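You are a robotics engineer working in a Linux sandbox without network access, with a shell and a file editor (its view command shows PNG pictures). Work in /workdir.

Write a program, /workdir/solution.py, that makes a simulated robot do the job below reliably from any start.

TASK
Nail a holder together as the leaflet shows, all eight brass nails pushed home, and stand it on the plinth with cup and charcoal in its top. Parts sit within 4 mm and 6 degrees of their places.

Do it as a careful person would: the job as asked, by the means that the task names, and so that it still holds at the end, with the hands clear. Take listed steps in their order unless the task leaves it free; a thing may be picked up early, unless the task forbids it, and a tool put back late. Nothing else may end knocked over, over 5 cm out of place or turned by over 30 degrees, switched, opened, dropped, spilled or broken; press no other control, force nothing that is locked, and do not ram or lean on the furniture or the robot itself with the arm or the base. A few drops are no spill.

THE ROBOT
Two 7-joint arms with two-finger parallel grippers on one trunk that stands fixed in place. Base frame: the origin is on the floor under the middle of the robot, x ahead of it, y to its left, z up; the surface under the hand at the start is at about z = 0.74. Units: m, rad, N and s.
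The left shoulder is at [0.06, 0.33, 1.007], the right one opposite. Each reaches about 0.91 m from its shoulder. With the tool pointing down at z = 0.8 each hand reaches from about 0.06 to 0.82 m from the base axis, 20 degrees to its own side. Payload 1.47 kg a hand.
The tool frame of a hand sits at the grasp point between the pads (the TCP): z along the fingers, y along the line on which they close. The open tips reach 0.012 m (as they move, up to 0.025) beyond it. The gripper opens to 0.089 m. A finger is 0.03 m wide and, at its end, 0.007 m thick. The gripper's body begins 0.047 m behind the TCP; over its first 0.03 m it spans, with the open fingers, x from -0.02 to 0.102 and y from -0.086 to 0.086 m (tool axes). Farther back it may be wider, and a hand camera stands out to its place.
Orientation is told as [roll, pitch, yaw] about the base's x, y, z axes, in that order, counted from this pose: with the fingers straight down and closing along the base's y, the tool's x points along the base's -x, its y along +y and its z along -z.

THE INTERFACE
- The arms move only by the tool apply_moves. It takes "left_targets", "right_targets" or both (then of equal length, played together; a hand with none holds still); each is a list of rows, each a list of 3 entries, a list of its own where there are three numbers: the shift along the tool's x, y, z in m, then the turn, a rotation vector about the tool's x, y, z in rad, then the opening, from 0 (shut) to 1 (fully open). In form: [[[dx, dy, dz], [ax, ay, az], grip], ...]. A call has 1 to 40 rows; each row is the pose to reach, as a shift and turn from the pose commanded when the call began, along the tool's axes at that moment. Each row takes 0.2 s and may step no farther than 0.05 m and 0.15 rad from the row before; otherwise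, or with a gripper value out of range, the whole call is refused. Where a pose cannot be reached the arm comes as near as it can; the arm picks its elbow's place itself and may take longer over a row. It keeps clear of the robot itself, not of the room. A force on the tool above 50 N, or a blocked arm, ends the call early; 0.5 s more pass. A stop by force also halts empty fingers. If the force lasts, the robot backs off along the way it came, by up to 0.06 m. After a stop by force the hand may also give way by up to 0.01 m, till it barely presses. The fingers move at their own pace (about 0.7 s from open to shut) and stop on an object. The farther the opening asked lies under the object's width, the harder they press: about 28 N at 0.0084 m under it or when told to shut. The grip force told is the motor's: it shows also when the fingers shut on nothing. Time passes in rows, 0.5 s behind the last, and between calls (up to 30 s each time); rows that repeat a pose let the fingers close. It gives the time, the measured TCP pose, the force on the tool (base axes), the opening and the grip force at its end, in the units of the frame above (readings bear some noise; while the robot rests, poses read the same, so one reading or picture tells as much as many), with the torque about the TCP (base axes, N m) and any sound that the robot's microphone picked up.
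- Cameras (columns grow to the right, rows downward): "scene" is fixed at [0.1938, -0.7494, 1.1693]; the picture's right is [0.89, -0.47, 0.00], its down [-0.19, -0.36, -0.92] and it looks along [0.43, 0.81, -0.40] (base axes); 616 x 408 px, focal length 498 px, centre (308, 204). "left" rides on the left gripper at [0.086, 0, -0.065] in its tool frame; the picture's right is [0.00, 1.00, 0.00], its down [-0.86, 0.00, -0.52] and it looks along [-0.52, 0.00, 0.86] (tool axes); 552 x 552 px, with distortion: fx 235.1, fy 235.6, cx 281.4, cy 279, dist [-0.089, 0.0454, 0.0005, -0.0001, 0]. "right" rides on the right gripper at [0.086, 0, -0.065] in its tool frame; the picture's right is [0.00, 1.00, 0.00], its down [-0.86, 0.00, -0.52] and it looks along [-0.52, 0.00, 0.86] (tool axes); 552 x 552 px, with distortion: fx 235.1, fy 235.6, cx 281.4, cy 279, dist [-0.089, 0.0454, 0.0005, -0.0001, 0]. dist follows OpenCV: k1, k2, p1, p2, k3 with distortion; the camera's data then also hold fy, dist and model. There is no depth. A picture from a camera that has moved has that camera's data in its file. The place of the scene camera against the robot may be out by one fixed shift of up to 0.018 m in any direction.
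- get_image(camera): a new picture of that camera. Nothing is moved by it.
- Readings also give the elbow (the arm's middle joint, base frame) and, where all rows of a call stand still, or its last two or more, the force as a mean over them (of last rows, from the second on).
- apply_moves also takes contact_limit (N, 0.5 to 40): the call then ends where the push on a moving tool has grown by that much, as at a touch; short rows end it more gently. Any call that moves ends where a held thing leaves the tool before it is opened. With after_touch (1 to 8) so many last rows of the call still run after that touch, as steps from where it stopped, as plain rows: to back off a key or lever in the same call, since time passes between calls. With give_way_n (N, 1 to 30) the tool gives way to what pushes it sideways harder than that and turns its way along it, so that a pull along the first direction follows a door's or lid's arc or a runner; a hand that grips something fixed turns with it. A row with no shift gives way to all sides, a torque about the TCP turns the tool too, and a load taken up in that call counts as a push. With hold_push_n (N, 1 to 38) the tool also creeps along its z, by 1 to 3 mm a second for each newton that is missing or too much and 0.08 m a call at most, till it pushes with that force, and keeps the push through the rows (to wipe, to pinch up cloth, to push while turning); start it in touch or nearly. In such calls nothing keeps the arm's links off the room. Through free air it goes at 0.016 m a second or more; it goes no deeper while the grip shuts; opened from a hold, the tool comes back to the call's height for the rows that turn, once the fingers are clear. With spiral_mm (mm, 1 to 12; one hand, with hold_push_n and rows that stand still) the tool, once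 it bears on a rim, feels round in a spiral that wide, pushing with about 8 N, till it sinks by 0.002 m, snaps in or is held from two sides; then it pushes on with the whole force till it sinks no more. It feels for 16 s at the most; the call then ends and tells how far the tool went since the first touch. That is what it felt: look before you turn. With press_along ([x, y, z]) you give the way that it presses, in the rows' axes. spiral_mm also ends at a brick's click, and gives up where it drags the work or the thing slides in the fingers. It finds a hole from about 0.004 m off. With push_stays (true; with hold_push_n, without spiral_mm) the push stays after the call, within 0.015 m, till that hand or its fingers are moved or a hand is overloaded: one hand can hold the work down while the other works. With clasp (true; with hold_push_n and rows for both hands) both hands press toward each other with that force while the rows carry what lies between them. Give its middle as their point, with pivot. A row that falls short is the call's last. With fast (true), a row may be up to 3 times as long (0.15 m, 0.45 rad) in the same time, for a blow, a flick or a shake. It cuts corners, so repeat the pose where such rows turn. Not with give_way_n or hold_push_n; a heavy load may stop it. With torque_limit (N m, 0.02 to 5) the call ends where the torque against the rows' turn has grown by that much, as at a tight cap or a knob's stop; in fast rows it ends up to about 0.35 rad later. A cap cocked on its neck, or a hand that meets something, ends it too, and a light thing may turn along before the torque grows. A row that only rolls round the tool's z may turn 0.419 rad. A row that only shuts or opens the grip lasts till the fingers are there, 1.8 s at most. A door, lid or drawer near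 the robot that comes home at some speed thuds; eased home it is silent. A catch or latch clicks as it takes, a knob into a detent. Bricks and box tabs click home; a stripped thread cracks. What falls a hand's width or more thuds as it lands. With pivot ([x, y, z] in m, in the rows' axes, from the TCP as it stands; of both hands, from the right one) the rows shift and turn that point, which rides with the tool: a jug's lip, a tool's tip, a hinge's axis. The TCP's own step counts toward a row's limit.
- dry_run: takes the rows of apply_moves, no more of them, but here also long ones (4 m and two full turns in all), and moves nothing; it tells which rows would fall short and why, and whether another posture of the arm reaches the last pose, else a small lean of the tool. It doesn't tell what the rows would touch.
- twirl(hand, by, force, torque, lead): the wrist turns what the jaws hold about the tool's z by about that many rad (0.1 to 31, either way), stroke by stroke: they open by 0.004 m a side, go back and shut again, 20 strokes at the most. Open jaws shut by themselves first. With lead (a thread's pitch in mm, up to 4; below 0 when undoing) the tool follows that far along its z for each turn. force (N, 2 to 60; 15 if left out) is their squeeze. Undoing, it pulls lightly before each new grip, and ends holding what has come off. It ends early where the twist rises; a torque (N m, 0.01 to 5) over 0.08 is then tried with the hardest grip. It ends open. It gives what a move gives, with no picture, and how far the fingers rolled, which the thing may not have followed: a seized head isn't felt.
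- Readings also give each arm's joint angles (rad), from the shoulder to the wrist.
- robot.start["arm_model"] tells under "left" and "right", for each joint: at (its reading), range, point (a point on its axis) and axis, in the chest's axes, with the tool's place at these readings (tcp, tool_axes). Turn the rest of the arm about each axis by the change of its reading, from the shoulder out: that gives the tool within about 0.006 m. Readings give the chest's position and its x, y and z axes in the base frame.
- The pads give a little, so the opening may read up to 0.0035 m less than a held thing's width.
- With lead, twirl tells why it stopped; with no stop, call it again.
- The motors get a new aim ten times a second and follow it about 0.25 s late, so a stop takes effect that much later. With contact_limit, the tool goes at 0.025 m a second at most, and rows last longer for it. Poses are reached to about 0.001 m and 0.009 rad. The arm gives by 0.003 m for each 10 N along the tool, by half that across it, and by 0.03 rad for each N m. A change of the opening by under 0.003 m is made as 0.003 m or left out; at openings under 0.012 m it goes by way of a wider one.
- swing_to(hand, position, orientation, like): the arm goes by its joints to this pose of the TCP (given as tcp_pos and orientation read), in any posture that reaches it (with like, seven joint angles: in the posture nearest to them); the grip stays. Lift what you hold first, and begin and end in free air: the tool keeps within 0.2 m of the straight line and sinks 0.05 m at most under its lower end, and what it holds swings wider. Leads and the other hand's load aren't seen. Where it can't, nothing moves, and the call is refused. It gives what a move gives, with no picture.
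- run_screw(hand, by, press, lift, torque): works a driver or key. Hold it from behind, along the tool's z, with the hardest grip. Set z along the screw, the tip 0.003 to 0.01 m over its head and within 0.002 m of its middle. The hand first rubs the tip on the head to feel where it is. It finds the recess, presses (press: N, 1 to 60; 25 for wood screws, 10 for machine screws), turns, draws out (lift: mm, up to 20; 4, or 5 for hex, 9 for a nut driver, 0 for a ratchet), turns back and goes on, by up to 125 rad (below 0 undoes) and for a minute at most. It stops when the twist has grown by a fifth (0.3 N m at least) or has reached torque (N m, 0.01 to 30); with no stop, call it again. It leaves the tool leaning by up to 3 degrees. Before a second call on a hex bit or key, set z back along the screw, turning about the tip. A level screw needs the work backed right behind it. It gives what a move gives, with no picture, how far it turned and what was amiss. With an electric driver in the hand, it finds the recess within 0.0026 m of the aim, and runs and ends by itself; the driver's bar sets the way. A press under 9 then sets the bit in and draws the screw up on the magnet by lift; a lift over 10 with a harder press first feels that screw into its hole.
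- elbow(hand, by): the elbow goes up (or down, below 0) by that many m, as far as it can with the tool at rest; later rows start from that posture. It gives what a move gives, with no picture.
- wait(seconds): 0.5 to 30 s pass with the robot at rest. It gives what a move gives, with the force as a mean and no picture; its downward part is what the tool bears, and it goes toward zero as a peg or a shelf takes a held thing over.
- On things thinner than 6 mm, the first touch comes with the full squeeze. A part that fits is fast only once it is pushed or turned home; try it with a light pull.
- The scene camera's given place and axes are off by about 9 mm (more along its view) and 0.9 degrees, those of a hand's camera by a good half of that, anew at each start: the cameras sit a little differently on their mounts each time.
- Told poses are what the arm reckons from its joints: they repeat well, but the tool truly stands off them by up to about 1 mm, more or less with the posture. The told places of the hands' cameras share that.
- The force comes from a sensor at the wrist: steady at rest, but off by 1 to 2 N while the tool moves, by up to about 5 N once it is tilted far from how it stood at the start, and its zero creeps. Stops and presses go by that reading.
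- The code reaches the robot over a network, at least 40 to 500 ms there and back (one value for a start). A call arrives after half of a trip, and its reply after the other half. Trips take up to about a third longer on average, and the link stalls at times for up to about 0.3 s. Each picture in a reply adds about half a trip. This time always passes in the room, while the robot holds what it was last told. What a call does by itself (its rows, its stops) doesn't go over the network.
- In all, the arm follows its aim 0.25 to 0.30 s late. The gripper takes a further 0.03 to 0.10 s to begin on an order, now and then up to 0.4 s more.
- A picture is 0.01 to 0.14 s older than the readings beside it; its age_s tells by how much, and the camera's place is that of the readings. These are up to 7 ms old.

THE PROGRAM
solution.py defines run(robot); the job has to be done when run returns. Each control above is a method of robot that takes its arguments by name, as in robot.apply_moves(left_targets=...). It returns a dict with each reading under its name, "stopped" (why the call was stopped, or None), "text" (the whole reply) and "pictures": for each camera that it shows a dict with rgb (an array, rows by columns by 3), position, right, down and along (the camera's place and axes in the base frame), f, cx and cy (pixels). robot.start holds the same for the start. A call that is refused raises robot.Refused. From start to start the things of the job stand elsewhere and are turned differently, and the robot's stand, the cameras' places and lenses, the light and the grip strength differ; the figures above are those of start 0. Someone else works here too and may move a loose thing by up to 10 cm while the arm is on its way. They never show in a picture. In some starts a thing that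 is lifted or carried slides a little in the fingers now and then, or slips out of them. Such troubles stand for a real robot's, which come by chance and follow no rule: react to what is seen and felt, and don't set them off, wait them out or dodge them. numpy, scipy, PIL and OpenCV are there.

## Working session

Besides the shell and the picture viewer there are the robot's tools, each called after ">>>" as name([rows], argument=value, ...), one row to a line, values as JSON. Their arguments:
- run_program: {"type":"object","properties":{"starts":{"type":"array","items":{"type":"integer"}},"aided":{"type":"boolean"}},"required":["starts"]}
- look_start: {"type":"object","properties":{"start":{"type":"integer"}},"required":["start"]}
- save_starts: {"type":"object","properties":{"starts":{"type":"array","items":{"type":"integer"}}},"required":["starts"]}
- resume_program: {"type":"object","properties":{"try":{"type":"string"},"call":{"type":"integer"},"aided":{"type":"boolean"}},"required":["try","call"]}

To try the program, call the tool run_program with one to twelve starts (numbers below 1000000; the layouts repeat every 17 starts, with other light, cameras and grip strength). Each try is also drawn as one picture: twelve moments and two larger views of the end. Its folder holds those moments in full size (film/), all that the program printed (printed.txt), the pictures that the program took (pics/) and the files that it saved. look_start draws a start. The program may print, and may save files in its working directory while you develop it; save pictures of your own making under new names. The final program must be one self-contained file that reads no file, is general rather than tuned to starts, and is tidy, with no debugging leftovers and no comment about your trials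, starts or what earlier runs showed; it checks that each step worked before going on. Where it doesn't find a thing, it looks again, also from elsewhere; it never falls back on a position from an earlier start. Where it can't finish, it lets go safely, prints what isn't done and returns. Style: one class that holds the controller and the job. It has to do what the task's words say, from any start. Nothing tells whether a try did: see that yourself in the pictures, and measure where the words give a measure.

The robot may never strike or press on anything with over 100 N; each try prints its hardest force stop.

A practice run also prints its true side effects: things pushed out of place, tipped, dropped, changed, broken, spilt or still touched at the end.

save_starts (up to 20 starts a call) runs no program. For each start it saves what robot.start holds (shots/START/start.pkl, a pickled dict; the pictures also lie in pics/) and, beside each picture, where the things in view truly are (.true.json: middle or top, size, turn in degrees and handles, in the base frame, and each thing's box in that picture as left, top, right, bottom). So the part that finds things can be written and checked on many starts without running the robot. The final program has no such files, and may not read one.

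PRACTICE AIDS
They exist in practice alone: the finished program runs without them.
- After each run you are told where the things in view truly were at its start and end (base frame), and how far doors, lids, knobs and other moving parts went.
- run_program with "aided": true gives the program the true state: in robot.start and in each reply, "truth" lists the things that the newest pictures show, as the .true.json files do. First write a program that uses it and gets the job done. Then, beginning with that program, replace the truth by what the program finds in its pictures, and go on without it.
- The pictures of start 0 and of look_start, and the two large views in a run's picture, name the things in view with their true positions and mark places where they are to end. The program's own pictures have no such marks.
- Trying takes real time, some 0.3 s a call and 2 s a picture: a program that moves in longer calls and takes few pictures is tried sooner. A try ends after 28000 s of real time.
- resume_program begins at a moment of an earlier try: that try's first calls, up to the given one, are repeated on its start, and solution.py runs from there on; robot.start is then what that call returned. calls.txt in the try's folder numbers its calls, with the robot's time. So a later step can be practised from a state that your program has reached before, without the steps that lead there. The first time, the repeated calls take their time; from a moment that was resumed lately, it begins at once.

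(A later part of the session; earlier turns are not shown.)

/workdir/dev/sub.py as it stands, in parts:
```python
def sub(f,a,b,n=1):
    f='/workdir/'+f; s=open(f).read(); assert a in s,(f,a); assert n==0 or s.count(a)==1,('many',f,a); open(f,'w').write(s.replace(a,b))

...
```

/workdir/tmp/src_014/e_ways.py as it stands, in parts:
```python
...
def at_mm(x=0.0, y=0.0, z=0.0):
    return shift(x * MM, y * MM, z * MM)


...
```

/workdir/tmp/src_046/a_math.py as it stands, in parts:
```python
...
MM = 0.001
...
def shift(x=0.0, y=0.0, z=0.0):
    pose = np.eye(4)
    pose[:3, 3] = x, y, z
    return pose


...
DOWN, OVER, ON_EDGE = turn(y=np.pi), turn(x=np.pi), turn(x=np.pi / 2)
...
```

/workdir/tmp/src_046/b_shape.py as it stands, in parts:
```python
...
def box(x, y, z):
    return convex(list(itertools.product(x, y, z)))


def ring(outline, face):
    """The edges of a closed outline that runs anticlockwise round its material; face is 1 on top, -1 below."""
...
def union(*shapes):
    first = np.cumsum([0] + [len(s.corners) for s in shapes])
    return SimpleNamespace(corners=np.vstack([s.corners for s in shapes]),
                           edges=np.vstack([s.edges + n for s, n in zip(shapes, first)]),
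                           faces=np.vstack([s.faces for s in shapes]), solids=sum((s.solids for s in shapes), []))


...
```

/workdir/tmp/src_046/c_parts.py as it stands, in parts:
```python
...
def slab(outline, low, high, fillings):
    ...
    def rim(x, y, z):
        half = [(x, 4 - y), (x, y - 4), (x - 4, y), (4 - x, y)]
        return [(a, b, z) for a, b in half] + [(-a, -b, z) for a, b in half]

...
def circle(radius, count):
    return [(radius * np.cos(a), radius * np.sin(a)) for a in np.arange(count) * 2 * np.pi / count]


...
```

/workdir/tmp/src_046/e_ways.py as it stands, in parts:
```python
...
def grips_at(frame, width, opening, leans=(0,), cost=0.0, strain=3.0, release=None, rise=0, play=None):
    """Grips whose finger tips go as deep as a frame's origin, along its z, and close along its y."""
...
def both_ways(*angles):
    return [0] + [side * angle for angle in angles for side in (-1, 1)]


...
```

```bash
cd /workdir; ls; ls src dev; wc -l src/* solution.py; cat src/c_parts.py
```

```text
__pycache__
dev
pics
runs
shots
solution.py
src
start0
tmp
dev:
G
L
P
T
base0.py
build.py
cal0.py
crop.py
fitjig.py
fitparts.py
fitparts2.py
geo.py
home.py
hooks.py
lib.py
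mont.py
nails.py
nt.py
ov.py
sag.py
spot.py
sub.py
survey.py
t1.py
t_bias0.py
t_bias1.py
t_bias2.py
t_bias3.py
t_block.py
t_cal.py
t_clear.py
t_coal.py
t_coal2.py
t_col.py
t_drop.py
t_end.py
t_fall2.py
t_fallen.py
t_far.py
t_find.py
t_hard.py
t_held.py
t_ho.py
t_hole.py
t_hole2.py
t_inhand.py
t_jig.py
t_lean.py
t_map.py
t_meet.py
t_nail.py
t_nails.py
t_near.py
t_nplan.py
t_orient.py
t_orient2.py
t_orient3.py
t_pole.py
t_pole2.py
t_pole3.py
t_push.py
t_rough.py
t_rough2.py
t_route.py
t_slide.py
t_slide0.py
t_spots.py
t_tilt.py
t_truth.py
t_ways.py
tr.py
tri0.py
wrap.py
x_a.py
x_all.py
x_b.py
x_bump.py
x_c.py
x_coal.py
x_corner.py
x_depth.py
x_force.py
x_notch.py
x_pad.py
x_rim.py
x_survey.py
x_sw2.py
x_swing.py

src:
a_math.py
b_shape.py
c_parts.py
d_view.py
e_fallen.py
e_nail.py
e_ways.py
f_job.py
g_find.py
h_handle.py
i_carry.py
j_work.py
   175 src/a_math.py
   151 src/b_shape.py
   143 src/c_parts.py
   242 src/d_view.py
   105 src/e_fallen.py
   178 src/e_nail.py
   141 src/e_ways.py
   421 src/f_job.py
   138 src/g_find.py
   183 src/h_handle.py
   270 src/i_carry.py
   221 src/j_work.py
  2428 solution.py
  4796 total


# The things, in mm. Panels, holder and bays have x toward the wide end, y across and z up as they lie in the jig.

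THICK = 7.5
FLARE, RISE = 0.083, 0.062
HOLE_X = 50


def half_width(x):
    return 41.6 + FLARE * x


def half_depth(x):
    return 28.2 + RISE * x


def slab(outline, low, high, fillings):
    top, bottom = ring([(x, y, high) for x, y in outline], 1), ring([(x, y, low) for x, y in outline], -1)
    faces = np.stack([top.faces[:, 0], np.roll(top.faces[:, 0], 1, 0)], 1)
    sharp = np.flatnonzero(dot(faces[:, 0], faces[:, 1]) < 0.9)
    uprights = SimpleNamespace(corners=np.vstack([top.corners, bottom.corners]), edges=np.c_[sharp, sharp + len(outline)],
                               faces=faces[sharp], solids=[])
    return union(top, bottom, uprights, *[filling(convex([(x, y, z) for x, y in part for z in (low, high)])) for part in fillings])


def panel_shape(end, half, horn, notch, narrow, wide):
    side = [(notch - end, -narrow), (-end, horn - half(-end)), (-end, -half(-end)),
            (end, -half(end)), (end, horn - half(end)), (end - notch, -wide)]
    middle = [(x, s * half(x)) for x in (notch - end, end - notch) for s in (-1, 1)]
    return slab(side + [(x, -y) for x, y in side[::-1]], -THICK / 2, THICK / 2,
                [middle, side[1:5], [(x, -y) for x, y in side[1:5]]])


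def jig_shape():
    def wall(x):
        return half_width(x) + 0.7

    parts = [ring([(-106, -149.4, 12), (88, -149.4, 12), (88, 149.4, 12), (-106, 149.4, 12)], 1),
             filling(box((-106, 88), (-149.4, 149.4), (0, 12)))]
    for y0, floor in ((75, 33.7), (-75, 21.4)):
        parts.append(convex([(x, y0 + s * (wall(x) + 10), z) for x in (-88, 88) for s in (-1, 1) for z in (12, floor - RISE * x)]))
        for s, (e, inner) in itertools.product((-1, 1), ((-1, 27.2), (1, 40.2))):
            def profile(x, thickness):
                low, top = floor - RISE * x, 97.4 + RISE * x
                return (0, low), (thickness, low), (thickness, top), (2.3, top), (0, top - 2.9)

            parts.append(convex([(x, y0 + s * (wall(x) + d), z) for x in (e * 63.6, e * 88) for d, z in profile(x, 10)]))
            parts.append(convex([(e * (80 + d), y0 + s * y, z) for y in (inner, wall(e * 80)) for d, z in profile(e * 84, 8)]))
    parts.append(convex([(x, 75 + s * (33.2 + FLARE * x - d), z - RISE * x) for x in (-48.9, 48.9) for s in (-1, 1)
                         for d, z in ((0, 33.7), (0, 59.9), (2.9, 64.8))]))
    for e in (-1, 1):
        parts.append(convex([(e * x, 75 + s * wall(e * x), 33.7 - RISE * e * 80 + z) for s in (-1, 1)
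                             for x, z in ((77, 0), (82.1, 0), (82.1, 13.4), (80, 13.4), (77, 7.6))]))
    return union(*parts)


def plinth_shape():
    half = [(46, -46), (46, -24.4), (39, -15.8), (39, 15.8), (46, 24.4), (46, 46)]
    base = slab(half + [(-x, -y) for x, y in half], 0, 17.5,
                [list(itertools.product((-39, 39), (-46, 46)))] + [end + [(-x, y) for x, y in end] for end in (half[:3], half[3:])])
    return union(base, convex([(a * (22 - d), b * (26 - d), z) for a in (-1, 1) for b in (-1, 1)
                               for d, z in ((0, 17.5), (0, 36.8), (2.7, 41.5))]))


def cup_shape():
    def rim(x, y, z):
        half = [(x, 4 - y), (x, y - 4), (x - 4, y), (4 - x, y)]
        return [(a, b, z) for a, b in half] + [(-a, -b, z) for a, b in half]

    top, foot = rim(28.2, 35.5, 40), rim(23.8, 30.4, 0)
    walls = [[(x * k, y * k, z) for x, y, z in (top[i], top[i - 1], foot[i], foot[i - 1]) for k in (0.975, 1)] for i in range(8)]
    return union(ring(top, 1), ring(foot, -1), ring(rim(23.2, 29.6, 0.8), 1),
                 *[filling(convex(wall)) for wall in walls + [foot + rim(23.8, 30.4, 0.8)]],
                 *[box((s * 28.2, s * 42), (-19, 19), (39.3, 40.1)) for s in (-1, 1)])


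def circle(radius, count):
    return [(radius * np.cos(a), radius * np.sin(a)) for a in np.arange(count) * 2 * np.pi / count]


def mouths(outline, *poses):
    """The edges of an opening at each pose in the upper face of a part, and likewise in its lower face."""
    edges = ring([(x, y, 0) for x, y in outline], 1)
    edges.faces[:, 0] = edges.faces[:, 1]
    return union(*[moved(edges, side @ pose) for pose in poses for side in (np.eye(4), OVER)])


KEYHOLE = [(-18.3, 0), (-13.5, 9), (-7, 13.6), (-3, 11), (7.5, 13.5), (15, 11.5), (21, 6.3), (23.4, 0)]
HOLES = np.array([(x, s * (half_width(x) - THICK / 2), THICK / 2) for x in (-HOLE_X, HOLE_X) for s in (-1, 1)]) * MM
FACE_PANEL = union(panel_shape(79, half_width, 6.4, 12.9, 15.5, 26.7), mouths(circle(1.4, 8), *[shift(*hole) for hole in HOLES]),
                   mouths(KEYHOLE + [(x, -y) for x, y in KEYHOLE[-2:0:-1]], at_mm(z=THICK / 2)))
SIDE_PANEL = union(moved(panel_shape(75.7, half_depth, 4.8, 10, 9.7, 17.5), ON_EDGE),
                   mouths(circle(1.4, 8), *[at_mm(x, 0, half_depth(x)) for x in (-HOLE_X, HOLE_X)]))
JIG, PLINTH, CUP = jig_shape(), plinth_shape(), cup_shape()
CHARCOAL = slab(circle(16.7, 16), -8, 8, [circle(16.7, 16)])
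NAIL_BLOCK = box((-40, 40), (-75, 75), (0, 13))
SLOTTED_BLOCK = box((-50, 50), (-42, 42), (0, 28))
RACK = box((-43, 43), (-110, 110), (0, 19.5))
STANDS = {"rack": (RACK, "keyhole panel"), "slotted block": (SLOTTED_BLOCK, "side panel")}
LEAFLET = union(convex([(x, y, z) for y in (-211, 211) for x, z in ((0, 1), (148, 265), (151, 264), (3, 0))]),
                filling(convex([(x, y, z) for y in (-200, 200) for x, z in ((3, 0), (149, 262), (153, 262), (195, 0))])))

# The table top round the jig, which is screwed to it, and what borders on it: the wall and the next bench.
TABLE_TOP = 0.74
TABLE = np.array([(-0.23, -0.52), (0.3, 0.46)])
HANDY = 0.42, -0.08
BORDERS = union(box((295, 400), (-900, 900), (0, 900)), box((-300, 300), (550, 900), (0, 60)), box((-300, 300), (720, 900), (0, 280)))

# Places: of the panels and the cup in the holder, of the holder in the bays and on the plinth, of the charcoal.
SIDE_PLACES = [shift(y=s * (half_width(0) - THICK / 2) * MM) @ turn(z=s * np.arctan(FLARE)) for s in (-1, 1)]
FACE_PLACE = shift(z=(half_depth(0) + THICK / 2) * MM) @ turn(y=-np.arctan(RISE))
BAY_A, BAY_B = shift(0, 75 * MM, 62 * MM), shift(0, -75 * MM, 62 * MM)
ON_PLINTH = shift(z=96.5 * MM) @ turn(y=-90 * DEG)
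CUP_PLACE = turn(y=90 * DEG) @ shift(z=(66 - 39.3) * MM)
CHARCOAL_PLACE, CHARCOAL_ROOM = shift(z=12.5 * MM), box((-23, 23), (-29, 29), (-8, 8))
SIDES = union(*[moved(SIDE_PANEL, place) for place in SIDE_PLACES])
TROUGH = joined(SIDES, moved(FACE_PANEL, FACE_PLACE))
HOLDER = joined(TROUGH, moved(FACE_PANEL, OVER @ FACE_PLACE))

# How the loose things rest, above the table top.
SIDE_REST = shift(z=40.3 * MM) @ turn(y=-np.arctan(RISE))
FACE_REST = shift(z=23.6 * MM)
CHARCOAL_REST = shift(z=8 * MM)

# The robot: where the post of its trunk stands, its hands and limbs, and the cameras on the hands.
TRUNK = -0.09, 0
WIDE_OPEN = 0.0888
LIMB = convex([(x, y, z) for x, y in circle(55, 8) for z in (-35, 360)])
EYE = np.array([0.086, 0, -0.065])
SIGHT = unit(np.array([-0.3, 0, 1]))
AROUND = np.array([(x, y, 0) for x, y in circle(15 * MM, 6)])

# A nail as balls (x, y, z, radius), with its origin in the middle of the head and z toward the point.
NAIL_LENGTH, HEAD_RADIUS, HEAD_HALF = 20 * MM, 4.5 * MM, 2 * MM
NAIL_POINT = np.array([0, 0, NAIL_LENGTH])
NAIL_BALLS = np.array([(0, 0, z, min(1.05, 0.3 * (20 - z))) for z in np.linspace(2.5, 19, 18)] + [(0, 0, 0.2, 2.1)]
                      + [(x, y, 1.1, 1.5) for x, y in circle(3.15, 14)] + [(x, y, 0.3, 1.9) for x, y in circle(2.1, 7)]) * MM
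NAIL = union(convex([(x, y, z) for x, y in circle(4.5, 12) for z in (-1.5, 2)]), box((-1, 1), (-1, 1), (2, 20)))
LYING_NAILS = [turn(z=yaw * DEG) @ turn(y=90 * DEG) @ at_mm(z=-along) for yaw in range(0, 360, 12) for along in (0, 3, 8)]
SPIRAL = np.array([(0, 0), (1.2, 0.5), (1.2, -0.5), (2.2, 0.4), (-1, 0.5), (-1, -0.5), (2.2, -0.5), (0, 1.2), (0, -1.2), (-2, 0), (0, 0)]) * MM
UPRIGHT_NAILS = [at_mm(x, y, -2.5) for x in (-4, 0, 4) for y in (-4, 0, 4)]
STUCK_NAILS = [at_mm(x, y, 7.5) @ OVER for x in range(-8, 9, 2) for y in range(-8, 9, 2)]
```

```bash
cd /workdir; cat src/e_ways.py; cat dev/x_coal.py; cat dev/t_coal2.py; cat tmp/end046.py
```

```text
# Ways to hold the things. A grip has the tool's pose in the thing's frame, the width held with its play,
# the openings to come and to leave with, and how far above its place the fingers keep the thing.

def grips_at(frame, width, opening, leans=(0,), cost=0.0, strain=3.0, release=None, rise=0, play=None):
    """Grips whose finger tips go as deep as a frame's origin, along its z, and close along its y."""
    grips = []
    for lean, half_turn in itertools.product(np.array(leans) * DEG, (0, np.pi)):
        back = (11 * abs(np.sin(lean)) - 4 * (1 - np.cos(lean))) * MM
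        tool = frame @ shift(z=-back) @ turn(y=lean) @ turn(z=half_turn) @ shift(z=-tip_reach(width * MM))
        grips.append(SimpleNamespace(tool=tool, width=width * MM, play=(play or 0.6 + width / 16) * MM, rise=at_mm(z=rise),
                                     opening=min(opening * MM, WIDE_OPEN), release=min((release or opening) * MM, WIDE_OPEN),
                                     cost=cost + strain * abs(lean)))
    return grips


def both_ways(*angles):
    return [0] + [side * angle for angle in angles for side in (-1, 1)]


def edge_grips(place, depth):
    """On the faces of a side panel, over its upper edge."""
    return [grip for x in (0, -20, -35) for grip in
            grips_at(place @ at_mm(x, 0, half_depth(x) - depth) @ DOWN, THICK, 24, both_ways(10, 20, 30), -x / 25)]


def face_panel_grips():
    return grips_at(at_mm(-24, 0, 1.2 - THICK / 2) @ DOWN, 2 * half_width(-9), 89, both_ways(5, 10), strain=12)


def body_grips(place):
    """Across the holder, from over a keyhole panel."""
    return grips_at(place @ at_mm(-26, 0, half_depth(-26) + THICK - 26) @ DOWN, 2 * half_width(-11), 89, both_ways(10, 20, 30))


def trough_grips():
    return body_grips(np.eye(4)) + [grip for place in SIDE_PLACES for grip in edge_grips(place @ OVER, 25)]


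def wall_grips():
    """On a wall of the holder, from its wide end."""
    walls = SIDE_PLACES + [side @ FACE_PLACE @ ON_EDGE for side in (np.eye(4), OVER)]
    return [grip for wall in walls for grip in grips_at(wall @ at_mm(40) @ turn(y=-90 * DEG), THICK, 22, both_ways(10, 20, 30))]


def cup_grips():
    return (grips_at(at_mm(z=33) @ DOWN, 71, 86, both_ways(8, 14, 20), 4, release=77, rise=9) +
            grips_at(at_mm(z=27) @ turn(z=90 * DEG) @ DOWN, 84, 89, both_ways(8, 16)))


def grips_round(spans, beyond):
    """From all sides on each (frame, width), closing along its y, with the tips so many mm beyond its origin."""
    return [grip for (frame, width), angle in itertools.product(spans, np.arange(16) * np.pi / 8)
            for grip in grips_at(frame @ turn(y=angle) @ at_mm(z=beyond), width, width + 13, cost=3 + 30 * abs(frame[0, 3]))]


def panel_grips(half, xs, place=np.eye(4)):
    """All round a panel that lies in the x-z plane of its place: on its faces, and across it at each x."""
    faces = [at_mm(x, 0, side * (half(x) - 10)) for x in (-50, -15, 15, 50) for side in (-1, 1)]
    faces += [at_mm(-55), at_mm(55)]
    return (grips_round([(place @ frame, THICK) for frame in faces], 8) +
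            grips_round([(place @ at_mm(x) @ ON_EDGE, 2 * half(x + 12)) for x in xs], 2.6))


def tube_grips(depth):
    """All round the trough or the holder: across its width, and across a side panel plus so much depth."""
    return grips_round([(at_mm(-26, 0, z), 2 * half_width(-13)) for z in (-18, 18)] +
                       [(at_mm(x, y, THICK - depth / 2) @ ON_EDGE, 2 * half_depth(x + 13) + depth) for x in (-25, 10) for y in (-32, 32)], 10)


def shank_grips():
    """On the shank of a nail that lies level, with the head standing out."""
    return [grip for roll in np.array(both_ways(5)) * DEG for grip in
            grips_at(turn(z=roll) @ at_mm(3.7 - 11 * abs(roll), 0, 22.5) @ turn(y=90 * DEG), 2, 8, cost=8 * abs(roll))]


def head_grips():
    """On a nail's head from behind."""
    return [grip for lean in both_ways(8, 16, 24) for grip in
            grips_at(turn(z=90 * DEG) @ at_mm(z=4.5 + 11 * abs(np.sin(lean * DEG))), 9, 16, [lean], strain=6)]


def point_grips():
    """On a nail's shank from its point, with the leading corner of the fingers."""
    return [grip for lean in np.array(both_ways(20, 40)) * DEG for grip in
            grips_at(at_mm(z=12) @ DOWN @ turn(y=lean) @ at_mm(9 * np.sign(lean), 0, 3 - 2 * abs(lean)), 2, 14, cost=1)]


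def rim_grips():
    """From above on the head of a lying nail, with the leading corner of the fingers, so that the shank stands out."""
    spots = [(lean, 11.5, lean / 20) for lean in (0, 6, 12, 20)] + [(0, 13.5, 2), (-2.5, 13, 3)]
    grips = []
    for skew, (lean, aside, cost) in itertools.product(np.array(both_ways(10, 20, 30)) * DEG, spots):
        slant = abs(np.sin(skew))
        corner = at_mm(min(aside, 13.5 - 7 * slant), 0, 3.2)
        frame = turn(z=-90 * DEG) @ turn(x=skew) @ turn(y=(90 + lean) * DEG) @ corner
        grips += grips_at(frame, 9.5, 15.5, cost=2 + cost + 5 * slant, play=2.5)
    return grips


def kind_of(shape, rest=np.eye(4), period=360, flips=False, grips=(), more=(), first=(), between=()):
    """A kind of thing: how it rests, after how many degrees it looks the same, and whether it does so when turned over.

    It has its usual grips and more for when these won't do. Others only serve to pick it up or to pass it on.
    """
    twins = [turn(z=yaw * DEG) @ side for yaw in range(0, 180, period) for side in (np.eye(4), OVER)[:1 + flips]]
    return SimpleNamespace(shape=shape, rest=rest, yaws=np.arange(0, period, 4) * DEG, twins=twins, grips=grips,
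                           last=[*grips, *more], between=between, all_grips=[*grips, *more, *between, *first])


KINDS = {
    "leaflet": kind_of(LEAFLET),
    "nail block": kind_of(NAIL_BLOCK, period=180),
    "plinth": kind_of(PLINTH, period=180),
    "cup": kind_of(CUP, period=180, grips=cup_grips(), more=grips_round([(at_mm(z=26), 70), (at_mm(z=14) @ turn(z=90 * DEG), 53)], 7)),
    "charcoal": kind_of(CHARCOAL, CHARCOAL_REST, 20, True, grips_at(at_mm(z=1) @ DOWN, 33, 44, both_ways(8, 14, 19), release=34.4, rise=5),
                        grips_round([(np.eye(4), 33), (at_mm(10) @ ON_EDGE, 16)], 3)),
    "side panel": kind_of(SIDE_PANEL, SIDE_REST, 360, True, edge_grips(np.eye(4), 19), panel_grips(half_depth, (-45, 0, 45))),
    "keyhole panel": kind_of(FACE_PANEL, FACE_REST, 360, True, face_panel_grips(), panel_grips(half_width, (-55, -18), ON_EDGE)),
    "nail": kind_of(NAIL, period=90, grips=head_grips() + shank_grips(), first=rim_grips(), between=point_grips()),
    "fallen nail": kind_of(NAIL, period=15, grips=head_grips(), first=rim_grips(), between=point_grips()),
    "trough": kind_of(TROUGH, grips=trough_grips(), more=tube_grips(THICK)),
    "holder": kind_of(HOLDER, grips=body_grips(np.eye(4)) + body_grips(OVER) + wall_grips(), more=tube_grips(2 * THICK)),
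}

# How far a fit may move a pose along and about the base axes, or for a held thing the tool's axes.
LYING = [0.01, 0.01, 0.001, 0.002, 0.002, 0.1]
LOOSE = [0.01, 0.01, 0.01, 0.1, 0.1, 0.1]
PINCHED = [0.01, 0.001, 0.01, 0.005, 0.15, 0.02]
SPANNED = [0.01, 0.002, 0.01, 0.005, 0.15, 0.1]
SUNK = [0.0003, 0.002, 0.01, 0.005, 0.15, 0.02]
TURNED = [0.01, 0.003, 0.01, 0.02, 0.8, 0.05]
SLIGHT = [0.003, 0.003, 0.003, 0.003, 0.003, 0.006]
SEATED = [0.002, 0.002, 0.002, 0.02, 0.02, 0.02]

# The first looks over the table: hand, place from the jig's middle, distance and yaw.
SURVEY = [(RIGHT, -0.1, -0.33, 0.25, 0), (RIGHT, 0.11, -0.36, 0.25, 180), (RIGHT, 0, -0.3, 0.25, 90),
          (LEFT, -0.1, 0.02, 0.26, 0), (LEFT, 0, 0, 0.25, 90), (LEFT, -0.04, 0.04, 0.25, 180), (LEFT, 0, 0.05, 0.25, 270),
          (LEFT, -0.04, 0.3, 0.27, 270), (LEFT, -0.04, 0.33, 0.29, 180),
          (RIGHT, -0.04, -0.15, 0.25, 90), (RIGHT, -0.11, -0.08, 0.25, 180), (RIGHT, -0.11, -0.12, 0.25, 290)]
def run(robot):
    self=_job(robot); out=[]
    def true(name):
        c=[t['centre'] for t in self.robot.truth or [] if t['name']=={'cup':'tin cup','charcoal':'charcoal tablet'}[name]]
        return np.array(c[0])-(0,0,0.02*(name=='cup')) if c else np.full(3,np.nan)
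    def flat(hand): 
        y=self.measured(hand)[:3,1]; return turn(z=np.arctan2(y[1],y[0])+np.pi/2)[:3,:3]
    refit=self.refit
    def spy(item,views,spread,frame=None):
        ok=refit(item,views,spread,frame)
        if item.name in('cup','charcoal'): out.append('%s%s %s'%(item.name[:4],'' if item.name in self.things else '(held)',((item.pose[:3,3]-true(item.name))@flat(views[0].hand)/MM).round(1)))
        return ok
    self.refit=spy; let_go=self.let_go
    def rel(tag,hand):
        self.picture(hand); out.append('%s %s'%(tag,((true('charcoal')-true('cup'))@flat(hand)/MM).round(1)))
    def spy2(hand):
        out.append('lean %.0f'%(np.arcsin(self.measured(hand)[2,0])/DEG)); rel('BEFORE',hand); let_go(hand); rel('OPEN',hand); self.last=hand
    self.let_go=spy2
    try:
        self.survey()
        self.place('charcoal','cup',CHARCOAL_PLACE,CHARCOAL_PLACE@turn(z=np.pi))
        self.look(self.last,self.things['charcoal'].pose[:3,3],0.2,heading(self.aim[self.last]@DOWN)); rel('END',self.last)
    except Exception: print(_tb.format_exc()[-200:])
    print(' | '.join(out).replace('  ',' '))
exec(open('dev/lib.py').read())
import re
for r in sorted(glob.glob('runs/04[13]_*'),key=lambda r:int(r.split('start')[1])%17):
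    n=[l for l in open(r+'/log.txt') if 'STEP lay the charcoal' in l]
    if not n: continue
    L=open(r+'/log.txt').read(); old=re.search(r'fetch charcoal (.*)',L)[1]
    S=restored(r+'/state%04d.pkl'%int(n[0].split()[0][1:])); item=S.things['charcoal']; base=S.things['cup']; S.variety=0
    T=[(0,base.pose@p) for p in (CHARCOAL_PLACE,CHARCOAL_PLACE@turn(z=np.pi))]
    G=item.kind.all_grips; gi=lambda g:[i for i,x in enumerate(G) if x is g][0]
    C=S.choose(item,T)
    print(r[-3:],int(r[-3:])%17,old,'->',C and [(w.hand,round(float(w.cost),1),gi(w.grip)) for w in C])
print([(round(float(access((g.rise@T[0][1]@g.tool)[None],g.release,S.others('charcoal','table'))[0]/MM),1)) for g in item.kind.grips])
import numpy as np
D={260:((504,-115),(492,-150),(515,-77),(473,-104),(534,-123),(505,-111),-17,(505,-110)),
261:((436,-165),(472,-175),(399,-158),(428,-198),(443,-135),(438,-167),-104,(438,-169)),
262:((553,-366),(584,-345),(522,-386),(571,-392),(535,-338),(554,-365),-57,(555,-365)),
263:((580,-49),(596,-84),(564,-16),(551,-63),(609,-36),(580,-51),-155,(580,-51)),
264:((553,-188),(590,-180),(517,-197),(560,-220),(546,-157),(556,-189),102,(556,-187)),
265:((576,-227),(613,-231),(539,-223),(572,-259),(579,-195),(577,-227),-96,(578,-231)),
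266:((622,-120),(658,-105),(589,-133),(635,-149),(611,-89),(624,-119),-68,(624,-119)),
268:((615,-2),(578,5),(653,-8),(621,30),(610,-33),(618,-4),-99,(618,-3)),
269:((676,-278),(713,-284),(639,-275),(672,-311),(680,-247),(677,-279),83,(678,-278)),
270:((648,-161),(670,-192),(627,-130),(675,-143),(623,-179),(651,-162),35,(650,-163)),
276:((305,37),(301,0),(311,75),(274,42),(338,33),(306,38),-8,(311,37)),
301:((745,-62),(754,-98),(733,-27),(774,-53),(712,-72),(743,-63),16,(743,-63))}
for s,(p,a,b,c,d,cup,yaw,coal) in D.items():
    h=np.mean([a,b,c,d],0); y=np.radians(yaw); R=np.array([[np.cos(y),np.sin(y)],[-np.sin(y),np.cos(y)]])
    f=lambda v:'%s %.1f'%((R@v).round(1),np.linalg.norm(v))
    print(s,'holder-plinth',f(h-p),'| cup-holder',f(cup-h),'| coal-cup',f(np.subtract(coal,cup)),'| coal-holder',f(coal-h))
```

```bash
cd /workdir; cat > /tmp/ed1.py <<'EOF'
exec(open('/workdir/dev/sub.py').read())
sub('src/c_parts.py','CHARCOAL = slab(circle(16.7, 16), -8, 8, [circle(16.7, 16)])','CHARCOAL = slab(circle(16.35, 16), -7.8, 7.8, [circle(16.35, 16)])')
sub('src/c_parts.py','return union(ring(top, 1), ring(foot, -1),','return union(ring(rim(27.85, 35.15, 40), 1), ring(foot, -1),')
sub('src/c_parts.py','box((s * 28.2, s * 42)','box((s * 27.85, s * 42)')
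sub('src/c_parts.py','shift(z=(66 - 39.3) * MM)','shift(z=28.2 * MM)')
sub('src/c_parts.py','shift(z=12.5 * MM), box','shift(z=12 * MM), box')
sub('src/e_ways.py','grips_at(at_mm(z=1) @ DOWN, 33, 44, both_ways(8, 14, 19), release=34.4, rise=5)','grips_at(at_mm(z=3) @ DOWN, 33, 44, both_ways(8, 14, 19), release=34.4, rise=3)')
EOF
python3 /tmp/ed1.py; cat src/j_work.py
```

```text
    # Nailing

    def next_nail(self, targets):
        """The nail in a hand, or else one that is easy to bring. Those in the way of the work go first."""
        def judge(nail):
            chain = self.choose(nail, targets)
            return sum(way.cost for way in chain) / 4 if chain else 3.5

        bay = (self.things["jig"].pose @ BAY_B)[:2, 3]
        options = [(100 * min(norm(nail.pose[:2, 3] - bay), 0.15) - 50 * nail.pose[2, 3], nail) for nail in self.loose_nails()]
        return self.load[LEFT] or self.load[RIGHT] or self.cheapest(options, judge) or self.find_nail()

    def reseat(self, hand):
        """Passes a nail that sits badly to the other hand, so that it can be taken anew."""
        load = self.load[hand]
        grips = [(grip.cost, grip) for grip in load.kind.between if can_pass(load.grip, grip)]
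        self.hand_over(hand, self.cheapest(grips))

    def set_nail(self, name, hole):
        """Sticks a nail through a hole of a keyhole panel into the side panel under it."""
        panel = self.things[name]
        mouth = panel.pose @ shift(*hole) @ OVER
        targets = [(abs(yaw) / 40, mouth @ turn(z=(side + yaw) * DEG) @ at_mm(z=-10)) for side in (-90, 90) for yaw in both_ways(15, 30)]
        hand, target = self.fetch(self.next_nail(targets), targets)
        load, mouth = self.load[hand], placed(target, mouth[:3, 3])
        inward = shift(*-7 * MM * np.sign(hole[1]) * panel.pose[:3, 1])

        def at(depth):
            return mouth @ shift(z=depth * MM - NAIL_LENGTH) @ inverse(load.pose)

        # A look tells how the nail leans, a touch on the panel how far it stands out, another look where the hole is.
        self.make_way(OTHER[hand], at(16))
        self.travel(hand, inward @ at(-10), at(16))
        view = self.picture(hand)
        self.confirm(panel, [view], SEATED)
        self.measure_load(hand, [view], [0.01, 0.002, 0, 0.5, 0, 0], shift(*load.pose[:3, 3]))
        room = clearance([at(9)], load.width, self.others())[0]
        if abs(load.pose[1, 2]) > 0.42 or room < -MM or self.plan(hand, [at(-10), at(9)])[0] == np.inf:
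            self.reseat(hand)
            raise Trouble("a nail leans too much in the fingers")
        self.move(hand, inward @ at(-10))
        if self.move(hand, inward @ at(8), 18 * MM, 0.6 * MM, contact_limit=3):
            self.move(hand, inward @ at(-10))
            self.reseat(hand)
            raise Trouble("a nail doesn't stand out of the fingers")
        touch = self.measured(hand)
        self.move(hand, inverse(inward) @ at_mm(z=8 + 20 * abs(load.pose[1, 2])) @ self.aim[hand])
        view = self.picture(hand)
        self.confirm(panel, [view], SEATED)
        point, darkness = hole_in(view, placed(mouth, carry(panel.pose, hole)))
        self.log("hole", (point - carry(panel.pose, hole)) / MM, darkness)  #dev
        if darkness < 0.1:
            raise Trouble("a nail hole isn't to be seen")
        mouth = placed(mouth, point)
        load.pose = load.pose @ shift(z=-carry(inverse(mouth) @ touch @ load.pose, NAIL_POINT)[2])
        self.measure_load(hand, [view], [0.01, 0.002, 0, 0.03, 0, 0], shift(*carry(load.pose, NAIL_POINT)))
        self.log("in hand", load.pose, "nominal", inverse(load.grip.tool))  #dev

        # Neither a lean toward the camera nor the hole in the side panel shows, so these are felt for.
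        self.snapped = False
        for load.pose in [nudged(load.pose, (0, 0, 0, 0, lean * DEG, 0)) for lean in both_ways(4, 8, 12, 16) + [0]]:
            self.move(hand, at(-2.5))
            self.move(hand, at(5), 1, 0.7 * MM, contact_limit=3)
            self.log("peck", (inverse(at(5)) @ self.measured(hand))[:3, 3] / MM)  #dev
            if (at(5) - self.measured(hand))[:3, 3] @ mouth[:3, 2] < 3.2 * MM:
                break
            self.move(hand, at(-2.5))
        else:
            self.move(hand, at(-10))
            self.reseat(hand)
            raise Trouble("a nail missed its hole")
        for mouth in [shift(*panel.pose[:3, :2] @ offset) @ mouth for offset in SPIRAL]:
            self.move(hand, at(4))
            if self.press(hand, at(15), 6) < 4.7 * MM:
                break
            self.log("peck again")  #dev
        self.press(hand, at(15), 16)
        self.log("pushed to", (inverse(mouth) @ self.held(hand).pose)[:3, 3] / MM + (0, 0, 20), self.force(hand))  #dev
        self.let_go(hand)
        self.nails_left -= 1
        self.standing = hand, placed(turn_between(self.aim[hand][:3, 2], mouth[:3, 2]) @ self.aim[hand], mouth[:3, 3])
        self.move(hand, at(-8))

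    def nail(self, name, hole):
        """Sets a nail and presses on it with the shut finger tips till it snaps home."""
        if not self.standing:
            self.set_nail(name, hole)
        hand, mouth = self.standing
        leans = [(abs(lean) / 2, turn(y=lean * DEG) @ shift(lean / 3 * MM, 0, -tip_reach(0))) for lean in both_ways(7, 14, 20)]
        stroke = np.array([mouth @ at_mm(z=-23), mouth])
        tips = self.cheapest(leans, lambda tips: min(self.plan(hand, stroke @ tips)[0], 99))

        def at(height):
            return mouth @ at_mm(z=-height) @ tips

        self.make_way(OTHER[hand], at(0))
        self.travel(hand, at(23), at(0))
        self.set_fingers(hand, 0)
        self.press(hand, at(0), 38)
        height = (at(0) - self.measured(hand))[:3, 3] @ mouth[:3, 2]
        self.log("pressed to", height / MM, self.force(hand), self.snapped)  #dev
        self.move(hand, at(30))
        if not self.snapped:
            self.set_fingers(hand, WIDE_OPEN)
            head = carry(mouth, [0, 0, HEAD_HALF - max(height, 2 * HEAD_HALF)])
            if height > 9.5 * MM or not brass_at(self.picture(hand), head):
                self.standing, self.nails_left = None, self.nails_left + 1
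                self.note_nail("fallen nail", mouth @ at_mm(z=-10))
                raise Trouble("a nail is loose")
            if height > 2 * HEAD_HALF + 1.5 * MM or self.variety < 2:
                raise Trouble("a nail doesn't go home")
        self.standing = None

    def join(self, name, panel, *parts):
        """Takes a nailed panel and the parts under it as one thing from now on."""
        self.note(name, KINDS[name].shape, self.things.pop(panel).pose @ inverse(FACE_PLACE))
        for part in parts:
            del self.things[part]

    # The job

    def bring_near(self, name):
        """Lays a thing in the open beforehand if it will be hard to get at with the holder on the plinth."""
        if name in self.things:
            self.check(name)
            item = self.things[name]
            self.note("foreseen", HOLDER, self.things["plinth"].pose @ ON_PLINTH)
            easy = self.picks(item, item.kind.grips)
            del self.things["foreseen"]
            if not easy and self.picks(item, item.kind.all_grips):
                self.find_again(self.set_aside(item))

    def stand_clear(self):
        """Gets the hands into free air on their own sides."""
        for hand in sorted(OTHER, key=lambda hand: bool(self.load[hand])):
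            self.withdraw(hand)
        for hand in (LEFT, RIGHT, LEFT):
            try:
                self.make_way(hand, shift(0.45, 0, TABLE_TOP + 0.15) @ DOWN)
            except Trouble:
                self.withdraw(hand, 3 * AIR)

    def recover(self):
        """Finds what is lost, looks at what a hand holds, and lays that down if it keeps causing trouble."""
        self.stand_clear()
        for item in [item for item in self.things.values() if item.lost]:
            self.find_again(item)
        for hand, load in self.load.items():
            if load and load.shape is not NAIL:
                self.inspect(hand)
            if load and self.variety % 3 == 0:
                self.find_again(self.set_aside(load))

    def persist(self, steps):
        """Does the last step. After trouble it mends the placings before it and tries again with more variety.

        Gives the trouble that is left.
        """
        placings = list(itertools.takewhile(lambda step: step[1] == self.place, steps[-2::-1]))[::-1]
        for self.variety in range(TRIES):
            try:
                if self.variety:
                    self.recover()
                for _, step, *arguments in placings * bool(self.variety and not self.standing) + steps[-1:]:
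                    step(*arguments)
                return None
            except self.mishaps as trouble:
                self.log("TROUBLE", trouble, "" if isinstance(trouble, Trouble) else _tb.format_exc()[-900:])  #dev
                print(f"Setback: {trouble}.")
                self.save("trouble")  #dev
                if self.variety == TRIES - 1:
                    return trouble

    def steps(self):
        def nailing(panel):
            return [(f"push nail {number} home in {panel}", self.nail, panel, hole) for number, hole in enumerate(HOLES, 1)]

        half = turn(z=np.pi)
        return [("find the things", self.survey),
                ("stand side panel 1 in bay A", self.place, "side panel 1", "jig", BAY_A @ SIDE_PLACES[1]),
                ("stand side panel 2 in bay A", self.place, "side panel 2", "jig", BAY_A @ SIDE_PLACES[0]),
                ("lay keyhole panel 1 on", self.place, "keyhole panel 1", "jig", BAY_A @ FACE_PLACE),
                *nailing("keyhole panel 1"),
                ("", self.join, "trough", "keyhole panel 1", "side panel 1", "side panel 2"),
                ("turn it over into bay B", self.place, "trough", "jig", BAY_B @ OVER),
                ("lay keyhole panel 2 on", self.place, "keyhole panel 2", "jig", BAY_B @ FACE_PLACE),
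                *nailing("keyhole panel 2"),
                ("", self.join, "holder", "keyhole panel 2", "trough"),
                ("", self.check, "plinth"),
                ("", self.bring_near, "cup"),
                ("stand the holder on the plinth", self.place, "holder", "plinth", ON_PLINTH, half @ ON_PLINTH),
                ("hang the cup in the holder", self.place, "cup", "holder", CUP_PLACE, CUP_PLACE @ half),
                ("lay the charcoal in the cup", self.place, "charcoal", "cup", CHARCOAL_PLACE, CHARCOAL_PLACE @ half)]

    def work(self):
        steps = self.steps()
        for number in range(len(steps)):
            _ = steps[number][0]  #dev
            if number < getattr(self, "done", 0): continue  #dev
            self.log("=== STEP", _)  #dev
            trouble = self.persist(steps[:number + 1])
            if trouble:
                print(f"Stopped because {trouble}. Not done:", "; ".join(name for name, *_ in steps[number:] if name))
                break
            self.done = number + 1; self.save("after " + _)  #dev
        else:
            print("The holder is nailed together and stands on the plinth with cup and charcoal.")
        for hand in OTHER:
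            with contextlib.suppress(*self.mishaps):
                if self.load[hand]:
                    self.set_aside(self.load[hand])
        with contextlib.suppress(*self.mishaps):
            self.stand_clear()
            for hand in OTHER:
                self.withdraw(hand, 4 * AIR)


def run(robot):
    warnings.filterwarnings("ignore", "Gimbal lock")
    Job(robot).work()
```

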